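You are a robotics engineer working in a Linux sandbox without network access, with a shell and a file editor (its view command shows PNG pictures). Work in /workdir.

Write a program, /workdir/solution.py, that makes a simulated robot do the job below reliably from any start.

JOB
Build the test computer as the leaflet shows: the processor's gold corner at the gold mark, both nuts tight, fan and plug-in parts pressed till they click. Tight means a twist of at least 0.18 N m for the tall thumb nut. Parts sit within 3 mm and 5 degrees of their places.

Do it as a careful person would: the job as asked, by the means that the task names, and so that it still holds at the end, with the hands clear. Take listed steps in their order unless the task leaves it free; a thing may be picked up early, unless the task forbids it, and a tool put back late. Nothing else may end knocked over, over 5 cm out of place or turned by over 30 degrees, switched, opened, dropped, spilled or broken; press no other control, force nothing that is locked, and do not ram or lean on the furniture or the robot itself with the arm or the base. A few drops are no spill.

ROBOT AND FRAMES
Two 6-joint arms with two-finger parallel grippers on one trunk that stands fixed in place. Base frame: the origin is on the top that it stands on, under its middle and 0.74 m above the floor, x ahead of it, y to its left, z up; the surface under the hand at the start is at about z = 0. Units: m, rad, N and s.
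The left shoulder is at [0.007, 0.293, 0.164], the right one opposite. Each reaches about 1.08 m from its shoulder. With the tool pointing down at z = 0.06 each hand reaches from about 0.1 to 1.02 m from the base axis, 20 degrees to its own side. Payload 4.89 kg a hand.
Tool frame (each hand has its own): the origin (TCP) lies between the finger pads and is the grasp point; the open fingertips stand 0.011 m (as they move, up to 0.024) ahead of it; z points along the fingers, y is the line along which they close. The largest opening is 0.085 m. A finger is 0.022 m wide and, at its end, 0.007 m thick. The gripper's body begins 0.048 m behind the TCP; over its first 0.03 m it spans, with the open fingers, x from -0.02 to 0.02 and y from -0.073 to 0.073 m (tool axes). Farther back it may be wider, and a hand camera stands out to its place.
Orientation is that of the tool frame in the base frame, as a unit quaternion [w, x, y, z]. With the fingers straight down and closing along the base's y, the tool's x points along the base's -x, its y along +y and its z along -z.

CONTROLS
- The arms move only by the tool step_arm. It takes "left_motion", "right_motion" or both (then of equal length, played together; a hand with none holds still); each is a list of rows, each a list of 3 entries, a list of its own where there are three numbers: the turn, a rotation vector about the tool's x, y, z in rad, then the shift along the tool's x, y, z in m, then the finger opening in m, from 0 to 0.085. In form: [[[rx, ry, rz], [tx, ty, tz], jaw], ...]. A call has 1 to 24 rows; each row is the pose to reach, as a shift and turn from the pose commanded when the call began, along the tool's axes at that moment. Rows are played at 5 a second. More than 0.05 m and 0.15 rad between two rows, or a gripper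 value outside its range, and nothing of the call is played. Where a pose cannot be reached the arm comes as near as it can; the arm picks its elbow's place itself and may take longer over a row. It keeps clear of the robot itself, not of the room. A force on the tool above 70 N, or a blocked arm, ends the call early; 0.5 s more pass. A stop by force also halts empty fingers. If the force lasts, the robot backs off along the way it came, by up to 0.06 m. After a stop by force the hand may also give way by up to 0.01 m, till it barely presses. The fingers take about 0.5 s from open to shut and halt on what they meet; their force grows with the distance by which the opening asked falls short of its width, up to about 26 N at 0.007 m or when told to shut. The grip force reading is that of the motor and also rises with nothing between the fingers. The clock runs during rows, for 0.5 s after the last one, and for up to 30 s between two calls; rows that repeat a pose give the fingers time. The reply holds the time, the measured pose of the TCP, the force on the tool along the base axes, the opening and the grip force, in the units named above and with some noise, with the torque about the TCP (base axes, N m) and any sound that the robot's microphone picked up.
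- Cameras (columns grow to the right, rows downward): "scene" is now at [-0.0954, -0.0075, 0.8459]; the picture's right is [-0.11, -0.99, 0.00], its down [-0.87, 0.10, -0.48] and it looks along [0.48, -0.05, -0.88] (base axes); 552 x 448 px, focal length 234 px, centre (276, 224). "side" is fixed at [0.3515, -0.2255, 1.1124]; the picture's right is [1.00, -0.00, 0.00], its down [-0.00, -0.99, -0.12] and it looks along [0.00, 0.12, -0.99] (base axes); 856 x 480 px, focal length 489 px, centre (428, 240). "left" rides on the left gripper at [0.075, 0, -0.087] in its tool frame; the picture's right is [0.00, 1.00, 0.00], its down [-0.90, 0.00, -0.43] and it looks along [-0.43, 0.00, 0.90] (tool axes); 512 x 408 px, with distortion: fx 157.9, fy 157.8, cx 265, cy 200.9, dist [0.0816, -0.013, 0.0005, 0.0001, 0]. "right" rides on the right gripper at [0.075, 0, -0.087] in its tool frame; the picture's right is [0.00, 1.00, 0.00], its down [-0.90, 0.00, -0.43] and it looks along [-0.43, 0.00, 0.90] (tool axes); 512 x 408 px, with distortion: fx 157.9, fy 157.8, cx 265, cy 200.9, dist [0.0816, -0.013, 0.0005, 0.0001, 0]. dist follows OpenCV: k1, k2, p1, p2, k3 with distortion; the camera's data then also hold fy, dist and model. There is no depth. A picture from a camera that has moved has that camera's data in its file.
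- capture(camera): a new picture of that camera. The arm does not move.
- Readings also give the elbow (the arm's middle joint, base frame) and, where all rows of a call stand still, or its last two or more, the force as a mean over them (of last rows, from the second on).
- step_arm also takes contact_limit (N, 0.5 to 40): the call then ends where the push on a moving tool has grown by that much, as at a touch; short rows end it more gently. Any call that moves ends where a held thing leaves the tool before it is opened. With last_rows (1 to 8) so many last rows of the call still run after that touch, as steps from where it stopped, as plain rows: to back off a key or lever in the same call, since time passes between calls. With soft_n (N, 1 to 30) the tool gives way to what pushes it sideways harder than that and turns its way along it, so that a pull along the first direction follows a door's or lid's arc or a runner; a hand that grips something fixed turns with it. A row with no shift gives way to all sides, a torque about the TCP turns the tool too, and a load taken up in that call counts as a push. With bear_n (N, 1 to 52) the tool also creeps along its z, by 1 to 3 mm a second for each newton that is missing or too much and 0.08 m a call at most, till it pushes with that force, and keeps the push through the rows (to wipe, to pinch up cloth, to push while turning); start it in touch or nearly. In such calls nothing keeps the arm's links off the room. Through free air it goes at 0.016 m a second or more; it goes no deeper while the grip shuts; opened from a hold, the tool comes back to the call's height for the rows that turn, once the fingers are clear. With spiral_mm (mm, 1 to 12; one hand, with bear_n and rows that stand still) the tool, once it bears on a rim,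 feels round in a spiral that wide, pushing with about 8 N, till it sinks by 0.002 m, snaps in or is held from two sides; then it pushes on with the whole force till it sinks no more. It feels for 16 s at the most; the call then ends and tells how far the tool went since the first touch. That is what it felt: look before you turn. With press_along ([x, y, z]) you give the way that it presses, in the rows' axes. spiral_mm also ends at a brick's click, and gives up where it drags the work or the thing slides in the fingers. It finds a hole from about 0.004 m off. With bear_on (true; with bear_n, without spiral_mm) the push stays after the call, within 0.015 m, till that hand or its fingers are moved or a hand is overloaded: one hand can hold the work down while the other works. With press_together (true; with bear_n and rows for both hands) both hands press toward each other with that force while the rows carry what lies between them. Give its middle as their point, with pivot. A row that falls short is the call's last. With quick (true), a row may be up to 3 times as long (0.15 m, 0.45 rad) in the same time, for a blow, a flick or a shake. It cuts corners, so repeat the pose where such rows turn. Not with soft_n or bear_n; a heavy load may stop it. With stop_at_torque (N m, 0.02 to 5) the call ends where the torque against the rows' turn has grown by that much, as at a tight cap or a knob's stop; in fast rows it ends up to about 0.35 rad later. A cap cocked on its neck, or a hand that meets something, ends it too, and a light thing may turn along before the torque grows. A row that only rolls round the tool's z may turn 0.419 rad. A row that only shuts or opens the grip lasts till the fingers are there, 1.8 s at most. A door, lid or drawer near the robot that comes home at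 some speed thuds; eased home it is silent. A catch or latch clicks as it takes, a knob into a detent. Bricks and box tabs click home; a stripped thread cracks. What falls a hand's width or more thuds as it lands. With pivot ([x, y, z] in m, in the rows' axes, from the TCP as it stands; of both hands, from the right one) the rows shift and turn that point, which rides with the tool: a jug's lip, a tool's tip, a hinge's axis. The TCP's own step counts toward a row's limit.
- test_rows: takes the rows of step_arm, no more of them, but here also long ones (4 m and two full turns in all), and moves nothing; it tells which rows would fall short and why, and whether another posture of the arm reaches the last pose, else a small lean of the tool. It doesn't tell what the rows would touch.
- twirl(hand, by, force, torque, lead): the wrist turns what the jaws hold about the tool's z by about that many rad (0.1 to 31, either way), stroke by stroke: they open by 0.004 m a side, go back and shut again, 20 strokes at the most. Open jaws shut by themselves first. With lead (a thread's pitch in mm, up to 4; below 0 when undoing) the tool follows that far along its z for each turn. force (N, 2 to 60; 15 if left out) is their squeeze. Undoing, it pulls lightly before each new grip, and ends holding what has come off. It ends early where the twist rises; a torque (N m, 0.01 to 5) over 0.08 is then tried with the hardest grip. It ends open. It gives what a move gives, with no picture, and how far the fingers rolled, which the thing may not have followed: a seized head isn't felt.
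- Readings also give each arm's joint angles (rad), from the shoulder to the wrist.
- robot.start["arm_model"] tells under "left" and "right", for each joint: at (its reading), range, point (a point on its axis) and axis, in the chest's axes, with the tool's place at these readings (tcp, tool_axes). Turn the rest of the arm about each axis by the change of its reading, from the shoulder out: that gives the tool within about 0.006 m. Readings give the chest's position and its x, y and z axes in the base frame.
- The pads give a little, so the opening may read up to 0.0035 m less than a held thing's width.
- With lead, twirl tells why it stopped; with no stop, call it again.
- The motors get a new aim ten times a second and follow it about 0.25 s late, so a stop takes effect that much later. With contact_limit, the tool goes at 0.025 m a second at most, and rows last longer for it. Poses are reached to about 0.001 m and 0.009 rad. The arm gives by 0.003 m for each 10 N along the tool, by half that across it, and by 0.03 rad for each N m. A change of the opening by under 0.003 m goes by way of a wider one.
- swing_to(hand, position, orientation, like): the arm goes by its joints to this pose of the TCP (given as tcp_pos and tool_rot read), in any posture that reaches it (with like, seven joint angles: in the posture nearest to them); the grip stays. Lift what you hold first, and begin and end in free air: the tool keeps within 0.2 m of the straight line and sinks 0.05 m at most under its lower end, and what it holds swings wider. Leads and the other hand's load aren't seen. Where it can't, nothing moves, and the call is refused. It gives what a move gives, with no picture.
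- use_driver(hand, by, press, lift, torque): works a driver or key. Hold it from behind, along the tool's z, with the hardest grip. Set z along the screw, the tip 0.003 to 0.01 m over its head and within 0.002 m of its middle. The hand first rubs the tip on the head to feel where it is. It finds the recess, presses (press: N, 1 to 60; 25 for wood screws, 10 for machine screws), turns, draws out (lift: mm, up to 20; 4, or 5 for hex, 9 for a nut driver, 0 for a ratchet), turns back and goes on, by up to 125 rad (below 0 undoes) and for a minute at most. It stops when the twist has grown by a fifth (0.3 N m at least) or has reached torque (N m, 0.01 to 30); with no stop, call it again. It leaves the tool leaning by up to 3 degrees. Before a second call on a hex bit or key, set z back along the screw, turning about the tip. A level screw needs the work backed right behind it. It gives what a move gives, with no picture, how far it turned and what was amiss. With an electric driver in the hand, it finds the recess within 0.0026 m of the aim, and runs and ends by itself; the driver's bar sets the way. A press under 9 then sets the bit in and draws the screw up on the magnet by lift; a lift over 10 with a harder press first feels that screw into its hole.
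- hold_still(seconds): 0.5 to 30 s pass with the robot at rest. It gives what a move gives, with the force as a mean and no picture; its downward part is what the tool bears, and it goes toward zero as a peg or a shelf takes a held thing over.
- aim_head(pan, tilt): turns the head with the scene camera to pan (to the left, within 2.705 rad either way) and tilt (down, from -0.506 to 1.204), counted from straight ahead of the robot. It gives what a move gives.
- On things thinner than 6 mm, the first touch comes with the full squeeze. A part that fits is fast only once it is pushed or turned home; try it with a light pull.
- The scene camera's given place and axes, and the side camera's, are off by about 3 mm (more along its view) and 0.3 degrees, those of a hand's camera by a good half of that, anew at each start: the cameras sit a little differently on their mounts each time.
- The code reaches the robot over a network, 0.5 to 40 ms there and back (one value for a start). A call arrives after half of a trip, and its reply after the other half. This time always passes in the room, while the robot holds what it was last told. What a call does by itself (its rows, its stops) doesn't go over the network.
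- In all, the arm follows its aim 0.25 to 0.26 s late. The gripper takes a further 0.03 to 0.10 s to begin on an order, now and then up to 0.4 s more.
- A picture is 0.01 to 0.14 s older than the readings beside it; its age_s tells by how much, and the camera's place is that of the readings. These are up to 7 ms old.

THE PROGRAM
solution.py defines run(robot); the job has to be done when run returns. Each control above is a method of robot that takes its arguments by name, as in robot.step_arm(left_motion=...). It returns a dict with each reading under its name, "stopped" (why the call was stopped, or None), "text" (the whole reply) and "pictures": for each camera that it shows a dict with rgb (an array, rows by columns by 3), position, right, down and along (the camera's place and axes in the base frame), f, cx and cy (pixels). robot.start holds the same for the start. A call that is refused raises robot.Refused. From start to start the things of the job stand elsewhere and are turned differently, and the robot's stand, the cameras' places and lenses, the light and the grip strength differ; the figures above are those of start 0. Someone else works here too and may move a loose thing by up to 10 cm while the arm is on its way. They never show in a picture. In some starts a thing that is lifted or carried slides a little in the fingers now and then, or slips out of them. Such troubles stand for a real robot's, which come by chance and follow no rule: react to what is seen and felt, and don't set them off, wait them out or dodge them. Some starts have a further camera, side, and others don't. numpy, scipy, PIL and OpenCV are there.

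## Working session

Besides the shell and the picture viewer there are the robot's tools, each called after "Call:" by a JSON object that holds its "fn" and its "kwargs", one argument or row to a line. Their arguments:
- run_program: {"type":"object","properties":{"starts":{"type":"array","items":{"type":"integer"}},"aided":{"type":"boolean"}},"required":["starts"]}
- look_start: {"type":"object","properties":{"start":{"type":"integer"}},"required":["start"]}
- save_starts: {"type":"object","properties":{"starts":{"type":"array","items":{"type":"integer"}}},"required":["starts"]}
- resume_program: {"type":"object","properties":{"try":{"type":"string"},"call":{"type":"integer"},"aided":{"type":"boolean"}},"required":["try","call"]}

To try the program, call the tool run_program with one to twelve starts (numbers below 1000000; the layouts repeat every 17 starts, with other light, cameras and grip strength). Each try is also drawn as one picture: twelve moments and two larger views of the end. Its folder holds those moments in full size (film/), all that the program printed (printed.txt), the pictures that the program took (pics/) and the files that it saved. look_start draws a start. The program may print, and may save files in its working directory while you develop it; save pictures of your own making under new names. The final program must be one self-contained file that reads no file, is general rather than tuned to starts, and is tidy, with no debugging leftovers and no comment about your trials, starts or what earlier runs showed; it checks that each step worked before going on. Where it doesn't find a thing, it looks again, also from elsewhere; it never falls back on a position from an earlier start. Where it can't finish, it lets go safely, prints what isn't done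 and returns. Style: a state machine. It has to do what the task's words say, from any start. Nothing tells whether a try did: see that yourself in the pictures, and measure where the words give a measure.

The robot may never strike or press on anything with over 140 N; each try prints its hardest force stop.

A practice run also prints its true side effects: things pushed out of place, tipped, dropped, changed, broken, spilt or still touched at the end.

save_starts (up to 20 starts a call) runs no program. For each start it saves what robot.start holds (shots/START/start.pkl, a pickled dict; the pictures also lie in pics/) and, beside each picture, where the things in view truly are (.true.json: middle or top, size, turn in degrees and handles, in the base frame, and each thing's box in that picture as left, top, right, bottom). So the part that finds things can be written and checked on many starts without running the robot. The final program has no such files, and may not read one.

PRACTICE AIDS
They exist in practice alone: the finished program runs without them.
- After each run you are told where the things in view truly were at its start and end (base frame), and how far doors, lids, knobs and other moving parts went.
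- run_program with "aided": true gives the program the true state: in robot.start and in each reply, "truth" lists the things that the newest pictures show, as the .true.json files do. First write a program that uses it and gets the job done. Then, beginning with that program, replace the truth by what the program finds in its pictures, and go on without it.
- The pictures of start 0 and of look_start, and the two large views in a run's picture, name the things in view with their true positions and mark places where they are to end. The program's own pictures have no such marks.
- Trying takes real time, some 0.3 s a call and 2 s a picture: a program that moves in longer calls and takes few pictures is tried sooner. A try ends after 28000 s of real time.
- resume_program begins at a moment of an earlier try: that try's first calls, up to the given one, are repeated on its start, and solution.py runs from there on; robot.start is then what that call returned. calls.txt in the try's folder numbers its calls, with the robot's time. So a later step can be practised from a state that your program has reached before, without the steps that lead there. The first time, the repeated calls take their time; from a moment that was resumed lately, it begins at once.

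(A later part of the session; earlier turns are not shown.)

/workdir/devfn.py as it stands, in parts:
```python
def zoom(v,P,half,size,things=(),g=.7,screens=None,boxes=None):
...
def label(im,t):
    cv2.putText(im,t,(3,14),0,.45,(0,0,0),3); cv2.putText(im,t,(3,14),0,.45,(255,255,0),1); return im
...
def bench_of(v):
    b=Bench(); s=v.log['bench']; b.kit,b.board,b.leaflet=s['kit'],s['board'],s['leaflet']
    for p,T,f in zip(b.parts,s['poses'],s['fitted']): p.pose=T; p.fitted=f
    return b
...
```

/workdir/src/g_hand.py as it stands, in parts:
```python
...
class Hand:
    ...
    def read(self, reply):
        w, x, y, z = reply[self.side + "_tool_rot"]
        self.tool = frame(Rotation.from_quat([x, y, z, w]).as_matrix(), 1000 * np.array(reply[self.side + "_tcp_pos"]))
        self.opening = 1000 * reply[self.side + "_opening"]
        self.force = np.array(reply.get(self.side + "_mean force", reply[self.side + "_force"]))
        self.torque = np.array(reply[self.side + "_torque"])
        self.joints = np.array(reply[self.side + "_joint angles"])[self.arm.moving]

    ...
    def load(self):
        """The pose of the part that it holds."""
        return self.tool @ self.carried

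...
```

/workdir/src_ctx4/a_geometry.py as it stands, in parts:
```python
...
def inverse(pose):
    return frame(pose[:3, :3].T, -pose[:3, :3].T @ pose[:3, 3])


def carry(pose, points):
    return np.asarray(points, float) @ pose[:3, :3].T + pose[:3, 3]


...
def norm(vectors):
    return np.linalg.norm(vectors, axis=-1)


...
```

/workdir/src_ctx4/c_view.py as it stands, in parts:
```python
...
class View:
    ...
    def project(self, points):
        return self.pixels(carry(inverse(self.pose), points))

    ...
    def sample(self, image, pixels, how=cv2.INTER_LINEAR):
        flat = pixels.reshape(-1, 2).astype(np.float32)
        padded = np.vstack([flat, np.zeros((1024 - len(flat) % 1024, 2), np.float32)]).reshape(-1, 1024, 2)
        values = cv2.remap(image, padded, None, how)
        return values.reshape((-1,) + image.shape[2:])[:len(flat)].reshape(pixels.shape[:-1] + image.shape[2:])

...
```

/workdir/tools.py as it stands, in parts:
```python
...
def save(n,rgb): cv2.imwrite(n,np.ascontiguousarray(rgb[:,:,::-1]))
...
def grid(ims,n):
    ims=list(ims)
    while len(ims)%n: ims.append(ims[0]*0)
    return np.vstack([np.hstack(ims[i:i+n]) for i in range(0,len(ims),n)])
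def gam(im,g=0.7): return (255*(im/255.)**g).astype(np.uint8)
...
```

```bash
cd /workdir; sed -n 238,362p runs/010_start5/detail.txt | cut -c1-260
```

```text
    measure memory module 1 0.71 [ 0.5 -1.6  1.7 -4.   0.1 -0. ] ['0.76', '0.66'] tilt 4  e-t[ 0.8 -1.3  1.3] y-90 t2
    measure memory module 1 0.79 [ 0.  -1.3  0.5 -2.1  0.8  0.2] ['0.68', '0.87'] tilt 8  e-t[ 0.1 -2.6  1.4] y-90 t2
plan memory module 1 #256 t547 real746
    r w6 o22 c2.3+2.6 tip[ 0.  0. 16.] z[ 0.  0. -1.] y[0. 1. 0.] -> r w6 o22 c2.3+2.2 tip[ 0.  0. 16.] z[ 0.  0. -1.] y[0. 1. 0.] 
approach memory module 1 #256 t547 real746
    measure memory module 1 0.79 [ 0.1 -0.1 -0.1 -0.3 -0.1 -0. ] ['0.68', '0.85', '0.80'] tilt 9  e-t[ 0.2 -2.6  1.2] y-90 t2
grasp memory module 1 #258 t550 real749
    settled in 6
     #266 r t561 [ 214.4 -260.7   49.5] F [-0.6  4.1  1.2]  o6.3 
carry_over memory module 1 #267 t563 real762
aim memory module 1 #271 t574 real785
    load True [-0.7 -0.2  1.3  0.5 -0.4  0.2] ['0.98', '1.13']  e-t[ 0.3 -0.2  0.4] y-90 t0
    board [-0.1, -0.11, -0.14] [-0.63, 0.56, -0.03]
insert memory module 1 #273 t574 real788
     #274 r t577 [-1.4 -0.5 12.  -0.5  0.2 -0.7] e-t[ 1.2  0.2 -0.4] y-90 t0 F [-0.1  0.7  0.1]  o6.1 
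     #275 r t578 [-1.2  0.4 13.8 -0.1 -0.  -0.1] e-t[ 0.3  0.1 -0.6] y-90 t1 F [-0.2 -0.2 -0.8]  o6.1 
     #276 r t580 [ 0.1  0.4 12.5 -0.1 -0.  -0.1] e-t[ 0.6  0.1 -0.9] y-90 t1 F [ 0.6 -0.2  0.5]  o6.1 
    settled in 3
     #277 r t581 [ 0.5  0.7 11.2  0.  -0.2 -0.2] e-t[ 1.   0.3 -0.1] y-90 t1 F [ 2.2 -0.4  0.2]  o6.1 ["stopped in row 3 (right hand): the force on the tool changed by as much as was asked; the commanded pose now lies on the row's line, as far along as the too
     #278 r t582 [ 0.7  0.1  9.1  0.  -0.1 -0.2] e-t[ 1.2 -0.3 -0.3] y-90 t1 F [3.3 0.1 2.1] {'bear_n': 5} o6.1 
     #279 r t587 [ 0.5  1.   5.1 -0.5 -0.2 -0.1] e-t[ 1.  -0.2 -0.2] y-90 t1 F [1.3 0.1 7.3] {'bear_n': 10, 'spiral_mm': 3} o6.1 ['the right tool went since the first touch: [0.0, 0.001, -0.0025]', 'stopped in row 3 (right hand): it sank and bears again, or is
push_home memory module 1 #279 t587 real812
     #280 r t588 [ 0.6  1.   4.6 -0.6 -0.5 -0.1] e-t[ 1.  -0.2 -0.7] y-90 t1 F [-2.3 -2.2 12.8] {'bear_n': 14} o6.1 
     #281 r t590 [ 0.8  0.4  0.8 -0.8 -0.2 -0.2] e-t[ 1.3  0.3 -0.5] y-90 t1 F [-2.7 -3.5 15.4] {'bear_n': 20} o6.1 ['heard: snap']
release memory module 1 #281 t590 real820
     #282 r t592 [ 0.8  0.3  0.8 -0.6 -0.2 -0.1] e-t[ 1.3  0.1 -0.5] y-90 t0 F [ 0.1 -0.1  0.3]  o22.1 
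     #283 r t593 [229.4 -91.4 102.1] F [ 0.8  0.4 -0.5]  o22.1 
check memory module 1 #283 t593 real825
    measure memory module 1 0.77 [ 0.2 -0.7  1.5 -2.6 -0.2 -0. ] ['0.96', '0.55'] tilt 3  e-t[ 0.7 -0.3  0.1] y-90 t0
next_part memory module 1 #285 t593 real827
inspect memory module 2 #285 t593 real827
!! memory module 2: the right hand was stopped on its way
recover memory module 2 #290 t604 real837
inspect memory module 2 #290 t604 real837
    measure memory module 2 0.59 [-0.1 -0.9  0.7 -3.7 -0.2 -0. ] ['0.57', '0.59'] tilt 4  e-t[ 0.1 -0.7  0.4] y-90 t2
    measure memory module 2 0.64 [-0.2  2.3 -0.   4.  -0.3 -0. ] ['0.60', '0.67'] tilt 5  e-t[ 0.1 -1.   0.4] y-90 t2
plan memory module 2 #294 t607 real842
    r w6 o22 c5.2+1.8 tip[-0.  0. 27.] z[ 0.  0. -1.] y[0. 1. 0.] -> r w6 o16 c5.2+4.2 tip[-0.  0. 27.] z[ 0.  0. -1.] y[0. 1. 0.] 
approach memory module 2 #294 t607 real843
    measure memory module 2 0.71 [ 0.   0.2  0.   0.3 -0.  -0. ] ['0.58', '0.67', '0.87'] tilt 4  e-t[ 0.1 -0.9  0.4] y-90 t2
grasp memory module 2 #296 t609 real847
    settled in 1
carry_over memory module 2 #300 t616 real855
aim memory module 2 #302 t622 real866
    load True [ 0.1  0.8  0.2 -0.7  0.2  0. ] ['0.65', '0.72']  e-t[ 0.2  0.3 -0.4] y-90 t2
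    board [-0.11, 0.39, 0.1] [-0.74, 0.94, 0.07]
insert memory module 2 #304 t622 real869
     #305 r t624 [ 0.9  0.4 14.6 -0.1 -0.1 -0.1] e-t[0.4 0.4 0.2] y-90 t1 F [-0.1  0.1  0.2]  o5.8 
     #306 r t626 [ 1.  -0.5 15.8  0.  -0.1 -0.1] e-t[0.5 0.5 0.4] y-90 t1 F [ 0.  -0.1 -0.1]  o5.8 
     #307 r t627 [-0.4 -0.4 16.1  0.   0.2  0.1] e-t[0.3 0.6 0.7] y-90 t1 F [-0.3 -0.1 -0.4]  o5.8 
     #308 r t628 [-0.4 -0.3 15.9  0.   0.2  0.1] e-t[ 0.3 -0.3  0.5] y-90 t1 F [ 0.5  0.1 -0.3]  o5.8 
    settled in 4
     #309 r t630 [0.  0.  8.5 0.  0.2 0.1] e-t[0.7 0.  0.1] y-90 t1 F [-0.1  0.3 -2.1]  o5.8 ["stopped in row 6 (right hand): the force on the tool changed by as much as was asked; the commanded pose now lies on the row's line, as far along as the tool got"]
     #310 r t631 [0.  0.3 7.7 0.  0.2 0.1] e-t[0.7 0.3 0.3] y-90 t1 F [-1.2 -0.3  3.3] {'bear_n': 5} o5.8 
     #311 r t646 [-0.4  3.1  2.4  0.   0.9  0.2] e-t[ 0.4  1.1 -2. ] y-90 t4 F [-0.3  0.   6.7] {'bear_n': 10, 'spiral_mm': 3} o6.5 ['the right tool went since the first touch: [0.0002, 0.0027, -0.0051]', 'stopped in row 3 (right hand): it sank and bears again
push_home memory module 2 #311 t646 real916
     #312 r t647 [-0.4  2.7  0.8 -0.1  0.8  0.2] e-t[-0.6  1.7 -1.6] y-90 t5 F [-3.  -2.3 11.7] {'bear_n': 14} o6.5 ['heard: snap']
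release memory module 2 #312 t647 real920
     #313 r t649 [-0.5  2.5  0.6 -0.2  0.8  0.1] e-t[ 0.3  1.6 -1.8] y-90 t5 F [-0.2 -0.1  0.2]  o16.8 
     #314 r t650 [ 232.2 -109.   115.9] F [0.2 0.3 0. ]  o16.8 
check memory module 2 #314 t650 real923
    measure memory module 2 0.64 [ 0.2 -1.2  2.5 -6.8 -0.3  0. ] ['0.65', '0.63'] tilt 7  e-t[ 0.7 -0.2 -0. ] y-90 t5
next_part memory module 2 #316 t650 real925
inspect memory module 3 #316 t650 real925
!! memory module 3: the left hand was stopped on its way
recover memory module 3 #317 t654 real928
inspect memory module 3 #317 t654 real928
    measure memory module 3 0.64 [ 0.5 -1.   1.7 -3.4  0.5  0.1] ['0.73', '0.54'] tilt 3  e-t[ 0.9 -0.9  1.4] y-90 t2
    measure memory module 3 0.82 [ 1.1 -0.3  0.  -0.6 -0.2  0.1] ['0.75', '0.87'] tilt 8  e-t[ 0.5 -2.4  1.5] y-90 t2
plan memory module 3 #322 t658 real934
    r w6 o22 c7.3+2.1 tip[18.  0. 27.] z[ 0.  0. -1.] y[0. 1. 0.] -> r w6 o16 c7.3+4.1 tip[18.  0. 27.] z[ 0.  0. -1.] y[0. 1. 0.] 
approach memory module 3 #322 t658 real936
    measure memory module 3 0.79 [ 0.  -0.1 -0.  -0.2  0.1  0. ] ['0.76', '0.87', '0.72'] tilt 9  e-t[ 0.5 -2.4  1.5] y-90 t2
grasp memory module 3 #324 t661 real940
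    settled in 2
carry_over memory module 3 #329 t669 real949
aim memory module 3 #331 t675 real961
    load True [ 0.5  0.5  1.8 -0.3 -0.4  0.1] ['0.80', '1.05']  e-t[ 0.4 -0.   0.2] y-90 t3
    board [0.13, -0.06, -0.02] [-0.61, 0.88, 0.05]
insert memory module 3 #333 t675 real964
     #334 r t678 [ 0.6  1.2 12.1 -0.1 -0.2  0.2] e-t[ 0.3  0.2 -0.3] y-90 t2 F [-0.4 -0.6 -0.6]  o5.8 
     #335 r t679 [-0.5  0.8 12.9 -0.1  0.4  0.1] e-t[ 0.3 -0.2 -0.5] y-90 t2 F [ 0.1  0.7 -0.6]  o5.8 
     #336 r t680 [-0.2  0.8 13.3  0.3  0.   0.2] e-t[-0.5 -0.3 -0. ] y-90 t2 F [-0.6 -0.1 -0.8]  o5.8 
     #337 r t682 [ 0.   0.8 13.7  0.3 -0.1  0.2] e-t[-0.3 -0.3 -0.7] y-90 t2 F [ 1.2  0.2 -0.4]  o5.8 
     #338 r t683 [-0.8  0.4 14.3  0.3  0.1 -0. ] e-t[-0.1  0.2 -0.1] y-90 t2 F [-0.2  0.6  0.1]  o5.8 
     #339 r t684 [-0.1  0.1 14.5  0.   0.  -0.1] e-t[-0.4  0.  -0.8] y-90 t2 F [ 0.  -0.1 -0.1]  o5.8 
    settled in 6
     #340 r t686 [ 0.1  0.   8.1  0.   0.  -0.1] e-t[-0.2 -0.1 -0.2] y-90 t1 F [ 0.1  0.7 -2.3]  o5.8 ["stopped in row 5 (right hand): the force on the tool changed by as much as was asked; the commanded pose now lies on the row's line, as far along as the too
     #341 r t687 [-0.1  0.   7.2  0.   0.2 -0.1] e-t[-0.3 -0.1 -0.2] y-90 t1 F [-1.3 -0.2  2.9] {'bear_n': 5} o5.8 
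     #342 r t693 [ 0.2  0.6  4.2  0.1  0.7 -0.1] e-t[ 0.1  0.5 -1.2] y-90 t1 F [ 0.4 -0.1  7.5] {'bear_n': 10, 'spiral_mm': 3} o5.8 ['the right tool went since the first touch: [0.0007, 0.0004, -0.0029]', 'stopped in row 3 (right hand): it sank and bears again
push_home memory module 3 #342 t693 real994
     #343 r t694 [ 0.4  1.1  2.4  0.1  0.8 -0.1] e-t[ 0.3  1.  -1. ] y-90 t2 F [-2.3 -1.2 11.7] {'bear_n': 14} o5.8 
     #344 r t696 [-0.2  1.4  0.1  0.1  0.6 -0.1] e-t[-0.3  0.3 -1.3] y-90 t3 F [-6.  -2.1 17.5] {'bear_n': 20} o5.8 ['heard: snap']
release memory module 3 #344 t696 real1001
     #345 r t697 [-0.2  1.2  0.2  0.1  0.6 -0.1] e-t[-0.3  1.1 -1.2] y-90 t2 F [-0.2 -0.6  0.2]  o16.0 
     #346 r t699 [ 252.8 -131.5  109.4] F [-0.1  0.5 -0.6]  o16.0 
check memory module 3 #346 t699 real1007
    measure memory module 3 0.79 [-0.  -0.7  0.8 -3.1  0.   0. ] ['1.05', '0.51'] tilt 3  e-t[-0.3  0.2 -0.6] y-90 t2
next_part memory module 3 #348 t699 real1009
inspect memory module 4 #348 t699 real1009
    measure memory module 4 0.63 [-0.5 -1.9  1.1 -5.6 -0.  -0. ] ['0.62', '0.62'] tilt 6  e-t[-0.3 -1.2  0.8] y-90 t2
    measure memory module 4 0.61 [ 0.5  4.  -1.   7.   0.1  0. ] ['0.60', '0.62'] tilt 8  e-t[ 0.  -2.3  1.4] y-90 t2
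plan memory module 4 #353 t705 real1018
    r w6 o22 c8.3+2.9 tip[ 4.  0. 31.] z[-0.3  0.  -0.9] y[0. 1. 0.] -> r w6 o16 c8.3+4.3 tip[ 4.  0. 31.] z[-0.3  0.  -0.9] y[0. 1. 0.] 
approach memory module 4 #353 t705 real1020
!! memory module 4: the right hand was stopped on its way
recover memory module 4 #354 t710 real1024
inspect memory module 4 #354 t710 real1024
    measure memory module 4 0.60 [ 0.6 -0.2 -0.7 -0.5 -0.1 -0.1] ['0.57', '0.61'] tilt 6  e-t[ 0.3 -1.3  0. ] y-90 t2
    measure memory module 4 0.61 [-0.1  1.6 -0.3  3.2  0.3  0.1] ['0.65', '0.55'] tilt 12  e-t[ 0.3 -3.3  0.9] y-90 t2
plan memory module 4 #358 t713 real1029
    r w6 o22 c9.4+2.4 tip[35.  0. 27.] z[ 0.  0. -1.] y[0. 1. 0.] -> r w6 o16 c9.4+4.0 tip[35.  0. 27.] z[ 0.  0. -1.] y[0. 1. 0.] 
approach memory module 4 #358 t713 real1032
    measure memory module 4 0.72 [ 0.2  1.9 -0.8  2.8 -0.6 -0.3] ['0.68', '0.62', '0.85'] tilt 9  e-t[ 0.3 -2.2  0.2] y-90 t2
grasp memory module 4 #360 t718 real1037
    settled in 3
     #364 r t723 [ 250.6 -338.6   76.8] F [-0.4  0.7  0.2]  o21.5 ["right hand out of reach, approached as far as the arm can: row 2 (row 2: the arm would meet the robot's body; short by 0.004 m and 0.0 rad)"]
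!! memory module 4: the fingers did not close on it as they should
recover memory module 4 #367 t726 real1044
inspect memory module 4 #367 t726 real1044
!! memory module 4: the right hand was stopped on its way
next_part memory module 4 #368 t728 real1045
inspect network card #368 t728 real1045
    measure network card 1.09 [ 0.5 -0.5 -1.1 -0.7  2.5  1.1] ['1.10', '1.05'] tilt 88  e-t[ 0.4  0.9 -0.5] y-97 t88
    measure network card 1.09 [ 0.1 -0.4  1.2  0.4 -3.  -0.7] ['1.10', '1.06'] tilt 88  e-t[ 0.4  0.9 -0.5] y-97 t88
```

```bash
cd /workdir; for s in 0 5 7 13; do echo "=== $s"; awk '/inspect network card/{on=1} /inspect buzzer/{on=0} on' runs/010_start$s/detail.txt | sed 's/ real[0-9]*//' | grep -v '^    settled\|^    board' | cut -c1-215 | awk '{ if ($0 ~ /^     #/ && $0 !~ /\[["\x27]/ && n++%2) next; print}' | head -60; done
```

```text
=== 0
inspect network card #376 t784
    measure network card 1.25 [-0.3 -0.2  1.3  2.3  1.   0.2] ['1.30', '1.18'] tilt 90  e-t[ 0.2  0.4 -1.4] y25 t90
    measure network card 1.26 [-0.1  0.1 -0.   0.1 -0.3  0. ] ['1.30', '1.18'] tilt 90  e-t[ 0.2  0.4 -1.4] y25 t90
    measure network card 1.25 [-0.2  0.1  0.2  0.7 -0.6 -0. ] ['1.30', '1.18'] tilt 90  e-t[ 0.2  0.4 -1.4] y25 t90
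plan network card #381 t795
    r w45 o61 c11.4+4.8 tip[ -3. -33.  30.] z[-0.9 -0.3  0. ] y[-0.  0. -1.] -> l w2 o18 c14.2+2.6 tip[ 0. 20. 50.] z[ 0.  0. -1.] y[1. 0. 0.] PASS
approach network card #381 t795
    measure network card 1.26 [ 0.   0.   0.1  0.2  0.1 -0.1] ['1.30', '1.20', '1.24'] tilt 90  e-t[ 0.1  0.4 -1.5] y25 t90
grasp network card #383 t802
hand_over network card #387 t809
     #388 r t814 [334.  -16.4 213.1] F [-0.3 -0.9  0.3]  o44.9 
     #390 l t819 [353.5  50.8 307.2] F [-0.6 -0.6  0.4]  o12.1 
    load True [-0.4  0.2  0.4  0.8  0.4  0.1] ['1.26', '0.31']  e-t[ 0.4  0.7 -1.3] y136 t49
     #394 l t823 [352.4  28.5 286.9] F [-1.3  0.4 -0.2]  o12.1 
     #396 l t826 [352.    5.7 266.9] F [0.2 0.2 0.8]  o0.1 
     #398 l t829 [352.8  39.8 297.6] F [ 0.5 -0.5  0.4]  o11.9 
!! network card: the other hand did not get hold of it
recover network card #398 t829
regrip network card #398 t829
hand_over network card #399 t834
     #401 l t838 [353.3  53.4 307.4] F [-0.3  1.4  0.6]  o11.9 
    load True [ 0.   0.  -0.2 -0.2  0.1  0. ] ['1.26', '0.24']  e-t[ 0.1  1.1 -1.3] y136 t49
     #405 l t842 [352.6  28.6 286.5] F [-0.4 -0.1 -0.7]  o11.9 
     #407 l t846 [352.9   6.2 265.6] F [ 0.3  0.4 -0.1]  o11.9 
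     #409 l t848 [352.9   6.5 266.1] F [0.  0.1 0.5]  o12.2 
!! network card: the other hand did not get hold of it
recover network card #410 t849
regrip network card #410 t849
!! network card: the left hand was stopped on its way
set_down network card #411 t854
     #415 r t865 [ 153.3 -212.6   24.1] F [ 0.  -0.3 -0.9]  o44.7 ["stopped in row 7 (right hand): the force on the tool changed by as much as was asked; the commanded pose now lies on the row's line, as far along a
next_part network card #417 t868
=== 5
inspect network card #368 t728
    measure network card 1.09 [ 0.5 -0.5 -1.1 -0.7  2.5  1.1] ['1.10', '1.05'] tilt 88  e-t[ 0.4  0.9 -0.5] y-97 t88
    measure network card 1.09 [ 0.1 -0.4  1.2  0.4 -3.  -0.7] ['1.10', '1.06'] tilt 88  e-t[ 0.4  0.9 -0.5] y-97 t88
    measure network card 1.09 [ 0.2  0.2 -1.2  1.3  2.9  0.1] ['1.10', '1.05'] tilt 88  e-t[ 0.4  0.9 -0.5] y-97 t88
plan network card #372 t731
    r w45 o61 c12.9+2.9 tip[-5. 44. 30.] z[-1.  0. -0.] y[ 0.  0. -1.] -> l w2 o18 c14.2+2.4 tip[ 0. 20. 50.] z[ 0.  0. -1.] y[1. 0. 0.] PASS
approach network card #372 t731
    measure network card 1.10 [ 0.  -0.   0.  -0.   0.1  0. ] ['1.10', '1.06', '1.11'] tilt 88  e-t[ 0.4  0.8 -0.4] y-97 t88
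grasp network card #374 t738
hand_over network card #380 t748
     #381 r t751 [350.3 -10.9 238.1] F [-0.2 -0.5  0.1]  o44.6 
    load True [-0.6  0.4  0.8  1.1  0.4 -0.5] ['0.88', '0.32']  e-t[-0.3  0.  -0.6] y-155 t49
     #385 l t759 [285.5  30.1 263.2] F [0.3 0.5 0.7]  o11.8 
     #387 l t761 [286.   28.3 263.4] F [-0.4 -0.9 -0.4]  o11.8 
     #389 l t765 [303.5  14.  244.3] F [ 0.1 -0.2  0.2]  o11.8 
     #390 l t766 [302.7  14.1 245.8] F [-1.  -0.2  2.1]  o0.0 ['stopped in row 2 (left hand): the held thing left the tool; the commanded pose is now the measured one']
     #392 l t769 [277.5  35.9 273.5] F [ 0.6  0.  -0.3]  o12.1 
!! network card: the other hand did not get hold of it
recover network card #392 t769
regrip network card #392 t769
hand_over network card #393 t774
     #395 l t780 [268.3  43.8 284.2] F [-0.6  0.1  0. ]  o12.1 
    load True [-0.2  0.   0.8  0.2  0.7  0.1] ['0.88', '0.33']  e-t[-0.4  0.3 -0.8] y-155 t50
     #399 l t784 [286.7  28.7 264.4] F [-0.1  1.2 -0.3]  o12.1 
     #401 l t791 [303.5  13.2 246.2] F [-1.7  2.3  1.3]  o0.0 
     #403 l t794 [278.5  35.5 274.3] F [ 0.2 -0.1  0.3]  o12.0 
!! network card: the other hand did not get hold of it
recover network card #403 t794
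regrip network card #403 t794
hand_over network card #404 t799
     #406 l t805 [269.1  43.1 283.5] F [ 0.2 -0.8  0.4]  o12.0 
    load True [-0.  -0.  -0.   0.1  0.  -0. ] ['0.87', '0.50']  e-t[ 0.1  0.7 -1.3] y-155 t50
     #410 l t809 [287.4  27.3 263.8] F [-0.2 -0.2  0.4]  o12.0 
     #412 l t812 [303.7  11.3 244.2] F [-0.7  1.1  0.2]  o1.4 
     #414 r t814 [352.3 -57.4 277. ] F [-0.6 -0.1 -0.3]  o52.7 
carry_over network card #414 t814
aim network card #418 t828
    load True [ 0.2 -0.7  0.5  0.6  0.1 -0. ] ['0.05', '0.56']  e-t[-0.7  0.2 -1. ] y-90 t1
insert network card #420 t828
     #422 l t833 [ 0.6 -0.5  5.2 -0.4 -0.  -0. ] e-t[-1.1 -0.6 -0.3] y-90 t1 F [ 0.1 -1.   0. ]  o1.4 ["stopped in row 5 (left hand): the force on the tool changed by as much as was asked; the commanded pose now lie
     #423 l t834 [ 1.  -0.4  5.1 -0.3 -0.1 -0. ] e-t[-0.7 -0.6 -0.4] y-90 t1 F [-0.3  0.8  4.4] {'bear_n': 5} o1.4 
push_home network card #423 t834
     #424 l t835 [ 1.2 -0.5  0.1 -0.4 -0.1 -0. ] e-t[-0.5  0.4 -0.4] y-90 t1 F [-0.8  1.9  8.5] {'bear_n': 14} o1.4 ['heard: snap']
release network card #424 t835
     #426 l t838 [199.8  30.2 138.7] F [ 0.3 -0.1 -0.5]  o17.8 
check network card #426 t838
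    measure network card 0.45 [-0.5 -0.7 -0.2 -0.6 -0.2 -0. ] ['0.48', '0.41'] tilt 1  e-t[-1.2  0.2 -0.7] y-90 t1
next_part network card #428 t838
=== 7
inspect network card #445 t891
!! network card: the right hand was stopped on its way
recover network card #447 t897
inspect network card #447 t897
    measure network card 1.04 [-0.2 -0.4 -0.4  0.7  0.5 -1. ] ['1.06', '1.00'] tilt 105  e-t[ 0.6  0.8 -1.3] y-89 t105
    measure network card 1.04 [-0.2 -0.   1.   0.4 -1.4 -0. ] ['1.06', '1.00'] tilt 105  e-t[ 0.6  0.8 -1.3] y-89 t105
    measure network card 1.04 [-0.   0.4  1.2  0.8 -1.3  0.8] ['1.06', '1.00'] tilt 105  e-t[ 0.6  0.8 -1.3] y-89 t105
plan network card #451 t899
    r w45 o51 c14.2+7.6 tip[-3. 44. 30.] z[-1.  0. -0.] y[0. 0. 1.] -> l w2 o18 c14.2+2.6 tip[ 0. 20. 50.] z[ 0.  0. -1.] y[1. 0. 0.] PASS
approach network card #451 t899
    measure network card 1.08 [-0.  -0.1 -0.2  0.   0.1 -0.1] ['1.06', '1.00', '1.14'] tilt 105  e-t[ 0.6  0.7 -1.4] y-89 t105
grasp network card #453 t907
     #459 r t915 [210.5 -34.9  39.6] F [-4.   1.5  0.9]  o0.0 
!! network card: the fingers did not close on it as they should
recover network card #461 t918
inspect network card #461 t918
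    measure network card -0.02 [ 1.3  0.7 -2.5 -3.3  2.1  1.1] ['-0.03', '-0.01'] tilt 102 
    measure network card 0.46 [-1.4 -3.7  2.6  1.5 -2.2 -3.7] ['0.44', '0.47'] tilt 114  e-t[-0.2  1.5  3.3] y-113 t97
    measure network card 1.06 [ 0.  -0.2 -0.3  1.1  0.2  0.3] ['1.02', '1.08'] tilt 97  e-t[ 0.3  0.3 -1.2] y-113 t97
plan network card #465 t923
    r w45 o61 c13.3+4.3 tip[ -1. -33.  30.] z[-0.9 -0.3  0. ] y[0. 0. 1.] -> l w2 o18 c14.2+2.6 tip[ 0. 20. 50.] z[ 0.  0. -1.] y[1. 0. 0.] PASS
approach network card #465 t923
    measure network card 0.98 [-0.  -0.   0.   0.2 -0.  -0. ] ['1.01', '1.07', '0.78'] tilt 97  e-t[ 0.3  0.3 -1.1] y-113 t97
grasp network card #467 t929
hand_over network card #476 t942
     #478 l t950 [353.   56.  305.5] F [ 0.7 -0.6 -0.2]  o11.8 
    load True [-2.1  2.  -1.2  0.4 -3.5 -3. ] ['1.32', '0.42']  e-t[-0.4  0.3  0.3] y136 t51
     #482 l t953 [349.4  33.9 285.9] F [ 1.1 -0.4  0.6]  o11.8 
     #484 l t956 [349.8  33.1 286. ] F [0.9 0.2 0.2]  o11.8 
     #486 l t958 [350.3  32.2 286.3] F [-0.5  0.3 -0.5]  o11.8 
     #488 l t962 [350.7   8.9 267.3] F [-0.2  0.6  0.4]  o0.0 
     #490 l t964 [350.5  45.  294.8] F [-0.3 -0.9  0.4]  o12.0 
!! network card: the other hand did not get hold of it
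set_down network card #490 t964
     #492 r t970 [310.9 -11.2 217.7] F [-0.2 -0.1 -0.1]  o59.6 ['heard: thud']
next_part network card #493 t971
=== 13
inspect network card #371 t742
    measure network card 1.11 [-0.2  0.5 -0.3  0.1 -0.9  0.2] ['1.10', '1.10'] tilt 90  e-t[-0.2  0.2 -0.8] y79 t90
    measure network card 1.11 [-0.1 -0.  -0.7  0.1 -1.1  0.1] ['1.09', '1.11'] tilt 90  e-t[-0.2  0.2 -0.8] y79 t90
    measure network card 1.11 [-0.1 -0.2 -0.6  0.4 -1.4 -0.1] ['1.10', '1.11'] tilt 90  e-t[-0.2  0.2 -0.8] y79 t90
    measure battery 0.92 [ 0.8  0.2 -0.1  0.7 -2.7  0.1] ['0.97', '0.60'] tilt 8  e-t[-1.2 -0.  -3.1] y96 t0
plan network card #376 t751
    r w45 o61 c14.2+2.7 tip[-3. 44. 30.] z[-1.  0. -0.] y[ 0.  0. -1.] -> l w2 o18 c14.2+2.6 tip[ 0. 20. 50.] z[ 0.  0. -1.] y[1. 0. 0.] PASS
approach network card #376 t751
    measure network card 1.07 [ 0.   0.  -0.1 -0.1 -0.1 -0. ] ['1.09', '1.10', '0.92'] tilt 90  e-t[-0.2  0.2 -0.8] y79 t90
grasp network card #378 t758
hand_over network card #384 t767
     #385 r t773 [387.1 -26.4 203. ] F [-0.4 -0.6  0.4]  o44.6 
     #387 l t779 [272.2  46.9 279.7] F [ 0.5 -0.8  0. ]  o11.8 
    load True [ 0.   0.2 -1.   0.2 -2.4 -0.1] ['1.12', '0.46']  e-t[-0.  -0.8 -0.2] y-154 t50
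     #391 l t783 [290.1  30.1 259.8] F [-0.5  0.7 -0.2]  o11.8 
     #393 l t786 [290.7  29.8 261. ] F [-0.5  0.  -1.4]  o11.8 
     #395 l t789 [290.2  28.8 260.8] F [-0.2 -1.  -0.3]  o11.8 
     #397 l t792 [306.8  13.8 242.6] F [-1.   0.6  1.2]  o0.0 
     #399 l t794 [281.7  36.7 270.5] F [-0.4  0.6 -0.5]  o12.1 
!! network card: the other hand did not get hold of it
recover network card #399 t794
regrip network card #399 t794
hand_over network card #400 t800
     #402 l t806 [273.   46.3 278.2] F [ 0.1 -0.3  0.2]  o12.1 
    load True [-0.3  0.2  0.7  1.4  0.1 -0.3] ['1.14', '0.46']  e-t[-0.3  0.1 -0.4] y-154 t50
     #406 l t810 [290.1  28.1 261.3] F [-0.8  0.4  0.2]  o12.1 
     #408 l t812 [289.9  27.9 261.5] F [ 0.5 -0.2 -1. ]  o12.1 
     #410 l t815 [290.8  27.  262.1] F [0.4 0.5 0. ]  o12.1 
     #412 l t818 [306.5  13.3 243.1] F [-1.4  1.6  0.8]  o0.1 ['stopped in row 2 (left hand): the held thing left the tool; the commanded pose is now the measured one']
     #413 l t819 [306.5  13.3 243.1] F [0.  0.2 0.2]  o12.1 
!! network card: the other hand did not get hold of it
recover network card #414 t821
regrip network card #414 t821
hand_over network card #415 t826
     #416 r t827 [354.4 -14.5 236.3] F [ 0.8 -0.4 -0.4]  o44.6 
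    load True [-0.   0.   0.1  0.2 -0.6  0. ] ['1.15', '0.40']  e-t[-0.2  0.2 -0.4] y-154 t50
     #420 l t834 [290.4  26.9 262.1] F [-0.1  0.2  0.2]  o12.1 
     #422 l t838 [307.7  12.5 243.6] F [-1.7  0.8  1.8]  o0.2 
     #424 l t840 [281.4  34.6 271.6] F [ 0.5 -0.6  0.1]  o11.7 
!! network card: the other hand did not get hold of it
set_down network card #424 t840
     #426 r t851 [ 118.4 -188.    57.4] F [ 0.  -0.2 -0.2]  o0.0 ['stopped in row 22 (right hand): the held thing left the tool; the commanded pose is now the measured one']
next_part network card #428 t854
```

```bash
cd /workdir; cat dev.py devfn.py; cat fake.py | head -80
```

```text
import glob,pickle,json,time,sys
exec(''.join(open(f).read() for f in sorted(glob.glob('/workdir/src/[a-z]_*.py'))))
from tools import grid,gam,save,truth
np.set_printoptions(precision=2,suppress=True,linewidth=170)
class Fake: pass
def rig_of(s):
    r=Fake(); r.start=pickle.load(open(f'/workdir/shots/{s%17}/start.pkl','rb')); return Rig(r)
exec(open('/workdir/devfn.py').read())
exec(open('/workdir/xp_truth.py').read())

def zoom(v,P,half,size,things=(),g=.7,screens=None,boxes=None):
    P=np.array(P,float); d=unit(P-v.eye); dist=norm(P-v.eye); up=v.pose[:3,1]
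    r=unit(np.cross(up,d)); dn=np.cross(d,r)
    t=(np.arange(size)+.5)/size*2*half-half; U,V=np.meshgrid(t,t)
    im=gam(np.clip(v.sample(v.rgb,v.project(P+U[...,None]*r+V[...,None]*dn),cv2.INTER_CUBIC),0,255),g).copy()
    def put(Q,col):
        Q=Q-v.eye; s=dist/np.maximum(Q@d,1e-3)
        for a,b in zip((Q@r*s+half)/(2*half)*size,(Q@dn*s+half)/(2*half)*size):
            if 0<=a<size and 0<=b<size: im[int(b),int(a)]=col
    for sh,T in things:
        e=sh.edges_from(carry(inverse(T),v.eye)); e=e[v.sees(carry(T,e[:,:3]),screens)]
        for k in (-.3,-.15,0,.15,.3): put(carry(T,e[:,:3]+k*e[:,3:6]),(255,0,255))
    if boxes is not None: put(wire(boxes),(255,255,0))
    return im
def label(im,t):
    cv2.putText(im,t,(3,14),0,.45,(0,0,0),3); cv2.putText(im,t,(3,14),0,.45,(255,255,0),1); return im
def wire(B,n=40):
    out=[]
    for T,h in zip(B.poses,B.halves):
        for k in range(3):
            for a,b in itertools.product((-1,1),repeat=2):
                p=np.zeros((n,3)); p[:,k]=np.linspace(-1,1,n); p[:,k-1]=a; p[:,k-2]=b; out.append(carry(T,p*h))
    return np.vstack(out)
def fitdims(views,make,x0,T,slack=2.,reaches=(2,1.5,1.2,1.2),screens=None):
    x=np.array(x0,float); slack=np.broadcast_to(slack,x.shape)
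    for reach in reaches:
        sh=make(*x); D=[]
        for k in range(len(x)):
            for h in (1e-3,-1e-3):
                s2=make(*(x+h*np.eye(len(x))[k]))
                if s2.edges.shape==sh.edges.shape: break
            D.append((s2.edges[:,:3]-sh.edges[:,:3])/h)
        D=np.array(D); idx={tuple(p):i for i,p in enumerate(sh.edges[:,:3])}
        J=[];E=[];W=[]
        for n_,v in enumerate(views):
            Tv=T[n_] if isinstance(T,list) else T
            pts,found,nrm,ln,cl,off=match_edges(v,sh,Tv,reach,screens)
            if not len(pts): continue
            ii=[idx[tuple(p)] for p in pts]; p0=v.project(carry(Tv,pts))
            J.append(np.array([((v.project(carry(Tv,pts+.01*d[ii]))-p0)*nrm).sum(1)/.01 for d in D]).T); E.append(-off); W.append(ln*cl)
        J,E,W=np.vstack(J),np.concatenate(E),np.concatenate(W); dx=0*x
        for wd in (reach,.5*reach,.35*reach,.3*reach):
            w=W/(1+((E+J@dx)/wd)**2)**2; N=J.T@(J*w[:,None])+np.diag(1/slack**2); dx=-np.linalg.solve(N,J.T@(E*w)+(x-x0)/slack**2)
        x=x+dx
    return x,float(np.round(np.median(abs(E+J@dx)),2))
def posed(sh,T):
    s=Shape(); s.boxes=sh.boxes.at(T); e=sh.edges.copy(); e[:,:3]=carry(T,e[:,:3])
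    for k in (3,6,9): e[:,k:k+3]=e[:,k:k+3]@T[:3,:3].T
    s.edges=e; return s
def fitboth(views,make,x0,T0,slack=1.5,reaches=(3,2.5,2,1.5,1.2,1.2),ps=(3,3,3,5,5,5),screens=None):
    n=len(x0); x,e=fitdims(views,lambda *x: posed(make(*x[:n]),nudged(T0,x[n:])),list(x0)+[0]*6,SAME,np.r_[np.broadcast_to(slack,n),ps],reaches,screens)
    return x[:n],nudged(T0,x[n:]),e
def load(run):
    """views of a logged run, with the final calibration"""
    d=pickle.load(open(glob.glob(f'/workdir/runs/{run}/log.pkl')[0],'rb')); r=Fake(); r.start=d['start']; rig=Rig(r); V=[]
    for l in d['log']:
        for h in rig.hands:
            s=l['hands'][h.side]; h.tool=h.aim=s['tool']; h.opening=s['opening']; h.joints=s['joints']; h.mount=d['mounts'][h.side]
        h=getattr(rig,l['side']); v=View(l['picture'],h,l['tool'],h.other.arm.links(h.other.joints)+h.arm.links(h.joints)[:4]); v.tag=l['tag']; v.log=l; V.append(v)
    for v in V[1::-1]: v.hand.white=v.grey()
    return V,rig,d
def bench_of(v):
    b=Bench(); s=v.log['bench']; b.kit,b.board,b.leaflet=s['kit'],s['board'],s['leaflet']
    for p,T,f in zip(b.parts,s['poses'],s['fitted']): p.pose=T; p.fitted=f
    return b
PAL=np.array([(0,200,0),(255,0,0),(0,0,255),(0,255,255),(255,128,0),(255,255,0),(255,150,200),(90,110,160),(200,200,200),(0,0,0)],np.float32)
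def feat(v,blur=.9):
    g=v.grain(blur); hsv=np.dstack([(np.angle(g)%(2*np.pi))/2/np.pi*180,np.full(g.shape,255),abs(g)*255]).astype(np.uint8)
    return np.hstack([v.rgb.astype(np.uint8),(v.colours.astype(np.float32)@PAL).astype(np.uint8),cv2.cvtColor(hsv,cv2.COLOR_HSV2RGB)])
def bestview(W,P,k=0): return sorted([v for v in W if v.sees(np.array([P]))[0]] or W,key=lambda v:norm(v.eye-P))[k]
"""kinematic dry run of the state machine, perception replaced by the truth"""
import os,sys
os.makedirs('/tmp/f%d'%os.getpid(),exist_ok=True)
sys.path.insert(0,'/workdir'); exec(open('/workdir/dev.py').read())
TR=pickle.load(open('/workdir/truths.pkl','rb')); CLOSE=pickle.load(open('/workdir/close.pkl','rb'))
class Robot:
    class Refused(Exception): pass
    def __init__(s,n):
        s.start=pickle.load(open(f'/workdir/shots/{n%17}/start.pkl','rb')); s.r={k:v for k,v in s.start.items() if k!='pictures'}; s.g=Rig(s); s.r['text']=''
        s.b=Bench(); from_truth(s.b,TR[n%17])
        for p in s.b.parts:
            if (n,p.name) in CLOSE: p.pose=CLOSE[n,p.name]
    def step_arm(s,**a):
        j=JOB[0]; s.r['heard']=None; s.r['stopped']=None
        for h in s.g.hands:
            rows=a.get(h.side+'_motion'); H=getattr(j.rig,h.side)
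            if not rows: continue
            assert len(rows)<=24; A=h.aim; prev=A; s.r[h.side+'_force']=[0,0,0]
            for r,t,jaw in rows:
                P=A@twist(np.r_[np.array(t)*1e3,np.degrees(r)]); d,an=apart(P,prev); assert d<=50 and (an<=8.59 or d<.01 and an<24),(d,an); prev=P
                q=h.arm.solve(P,h.joints)
                if q is None: print('IK?',TAG[0])
                else: h.joints=q
            if H.part and TAG[0].split()[0] in('insert','push_home'):
                z=(P@H.carried)[2,3]-j.seat()[2,3]
                if z<0:
                    P=raised(P,-z); s.r[h.side+'_force']=[0,0,8]; s.r['heard']='snap'; s.r['stopped']='touch' if 'contact_limit' in a else None
            if H.part and TAG[0].startswith('set_down') and 'contact_limit' in a: P=raised(P,max(0,Floor(j.bench.things()).sunk(H.part.design.shape,(P@H.carried)[None])[0])); s.r['stopped']='touch'
            w=(H.grip if H.part else j.pick.grip if TAG[0].startswith('grasp') else j.put.grip).width if jaw==0 and (H.part or TAG[0].startswith(('grasp','hand_over')) and H is (j.hand if TAG[0].startswith('grasp') else j.hand.other)) else 0
            h.aim=P; x,y,z,w_=Rotation.from_matrix(P[:3,:3]).as_quat(); s.r[h.side+'_tcp_pos']=P[:3,3]/1e3; s.r[h.side+'_tool_rot']=[w_,x,y,z]; s.r[h.side+'_opening']=jaw or w/1e3
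            s.r[h.side+'_joint angles']=np.insert(h.joints,2,0); s.r['time_s']+=.5+.2*len(rows)
        return dict(s.r)
    def twirl(s,**a): return dict(s.r,stopped='the twist at the wrist rose to the torque asked for')
    def capture(s,camera):
        h=getattr(s.g,camera); P=h.aim@MOUNT; p=dict(s.start['pictures'][camera]); p['position']=P[:3,3]/1e3; p['right'],p['down'],p['along']=P[:3,:3].T
        return dict(pictures={camera:p})
JOB=[None]
os.chdir('/tmp/f%d'%os.getpid()); exec(open('/workdir/xp_log.py').read())
def likeness(shape,poses,*a): return np.ones(len(poses))
def fit(shape,pose,*a,**k): return pose,.8
def climb(shape,crowds,*a,**k): return [(1,crowds[0][0])]
def adjust(s,l,slack,*a): return np.zeros(len(slack)),.8
def search(design,*a): return [(1,p.pose) for p in R.b.parts if p.design is design]
def best_of(shape,*a): return 1,(R.b.kit if shape is MAINBOARD else R.b.leaflet@LEAN)
wrap(Job,'__init__',lambda s,*a: JOB.__setitem__(0,s))
if os.environ.get('X'): exec(open('/workdir/'+os.environ['X']).read())
for n in map(int,sys.argv[1:]):
    OUT=open(f'/tmp/fake{n}.txt','w',buffering=1); R=Robot(n); t=time.time(); LOG.clear(); run(R); print(n,'sim %.0f'%R.r['time_s'],'pics',len(LOG),'cpu %.0f'%(time.time()-t))
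```

```bash
cd /workdir; export OMP_NUM_THREADS=1 OPENBLAS_NUM_THREADS=1; cat > u1.py <<'E'
exec(open('/workdir/dev.py').read())
ims=[]
for run in ('010_start0','010_start13'):
    V,rig,d=load(run)
    for name in ('memory module 1','memory module 2','disk drive'):
        W=[v for v in V if v.tag in('inspect '+name,'aim '+name)]
        W=W[:2]+W[-2:]
        for v in W:
            b=bench_of(v); p=next(p for p in b.parts if p.name==name)
            h=[s for s in v.log['hands'].values() if s['part']==name]
            T=h[0]['tool']@h[0]['carried'] if h else p.pose
            ims.append(label(zoom(v,carry(T,p.design.middle),80,400),v.tag+' '+str((carry(inverse(T),v.eye)).round(0))))
save('v/u1.png',grid(ims,4)) if False else cv2.imwrite('v/u1.png',np.vstack([np.hstack((ims+[0*ims[0]]*4)[k:k+4]) for k in range(0,12,4)])[...,::-1])
cv2.imwrite('v/u1b.png',np.vstack([np.hstack((ims+[0*ims[0]]*12)[k:k+4]) for k in range(12,24,4)])[...,::-1])
E
python3 u1.py
```

```text
(no output)
```

View /workdir/v/u1.png

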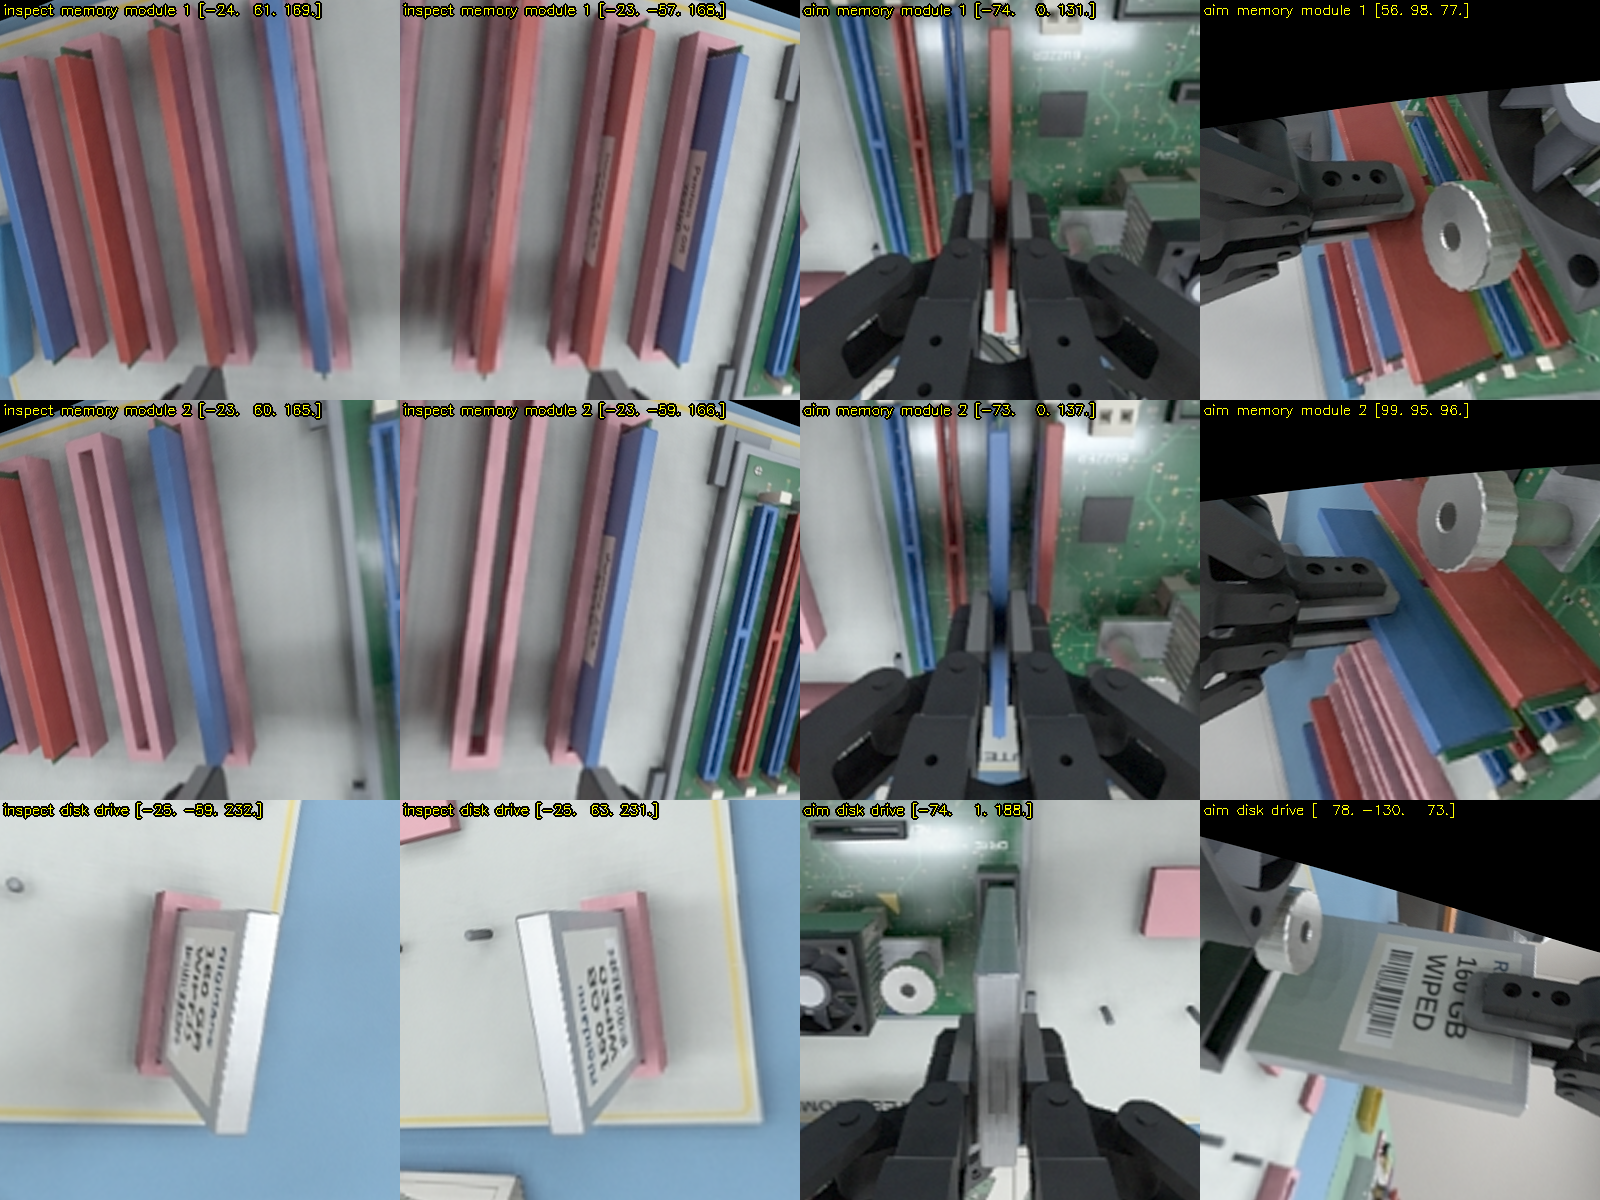

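```bash
cd /workdir; export OMP_NUM_THREADS=1 OPENBLAS_NUM_THREADS=1; cat >> devfn.py <<'E'
def rect(v,T,o,u,w,us,ws,s=5,step=10):
    U,W=np.meshgrid(np.arange(us[0],us[1],1/s),np.arange(ws[1],ws[0],-1/s))
    P=np.array(o,float)+U[...,None]*np.array(u)+W[...,None]*np.array(w)
    im=gam(np.clip(v.sample(v.rgb,v.project(carry(T,P)),cv2.INTER_CUBIC),0,255),.7).copy()
    for a in range(int(np.ceil(us[0]/step))*step,int(us[1]),step):
        for b in range(int(np.ceil(ws[0]/step))*step,int(ws[1]),step):
            cv2.circle(im,(int((a-us[0])*s),int((ws[1]-b)*s)),2 if a==0 or b==0 else 1,(255,255,0),-1)
    return im
def pose_in(v,name):
    b=bench_of(v); p=next(p for p in b.parts if p.name==name)
    h=[s for s in v.log['hands'].values() if s['part']==name]
    return p,(h[0]['tool']@h[0]['carried'] if h else p.pose)
def tile(ims,n,f):
    h=max(i.shape[0] for i in ims); w=max(i.shape[1] for i in ims)
    ims=[np.pad(i,((0,h-i.shape[0]),(0,w-i.shape[1]),(0,0))) for i in ims]; ims+=[0*ims[0]]*(-len(ims)%n)
    cv2.imwrite('/workdir/v/'+f,np.vstack([np.hstack(ims[k:k+n]) for k in range(0,len(ims),n)])[...,::-1])
E
cat > u2.py <<'E'
exec(open('/workdir/dev.py').read())
ims=[];dk=[]
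for run in ('010_start0','010_start5','010_start7','010_start13'):
    V,rig,d=load(run); c=[]
    for v in V:
        if v.tag.startswith(('aim memory','check memory','inspect memory')):
            p,T=pose_in(v,v.tag.split(' ',1)[1])
            if T is None: continue
            e=carry(inverse(T),v.eye)-[0,0,17]
            c.append((e[1]/norm(e)**2,v,T,e))
        if v.tag.startswith('aim disk'):
            p,T=pose_in(v,'disk drive'); e=carry(inverse(T),v.eye)
            if abs(e[1])>60 and len(dk)<2: dk.append(label(rect(v,T,(0,np.sign(e[1])*6,0),X,Z,(-45,45),(-8,108),4),str(e.round())))
    c.sort(key=lambda a:a[0])
    for _,v,T,e in c[:1]+c[-1:]: ims.append(label(rect(v,T,(0,np.sign(e[1])*2.9,0),X,Z,(-75,75),(-6,42)),run+v.tag+str(e.round())))
tile(ims,2,'u2.png'); tile(dk,2,'u2b.png')
E
python3 u2.py
```

```text
(no output)
```

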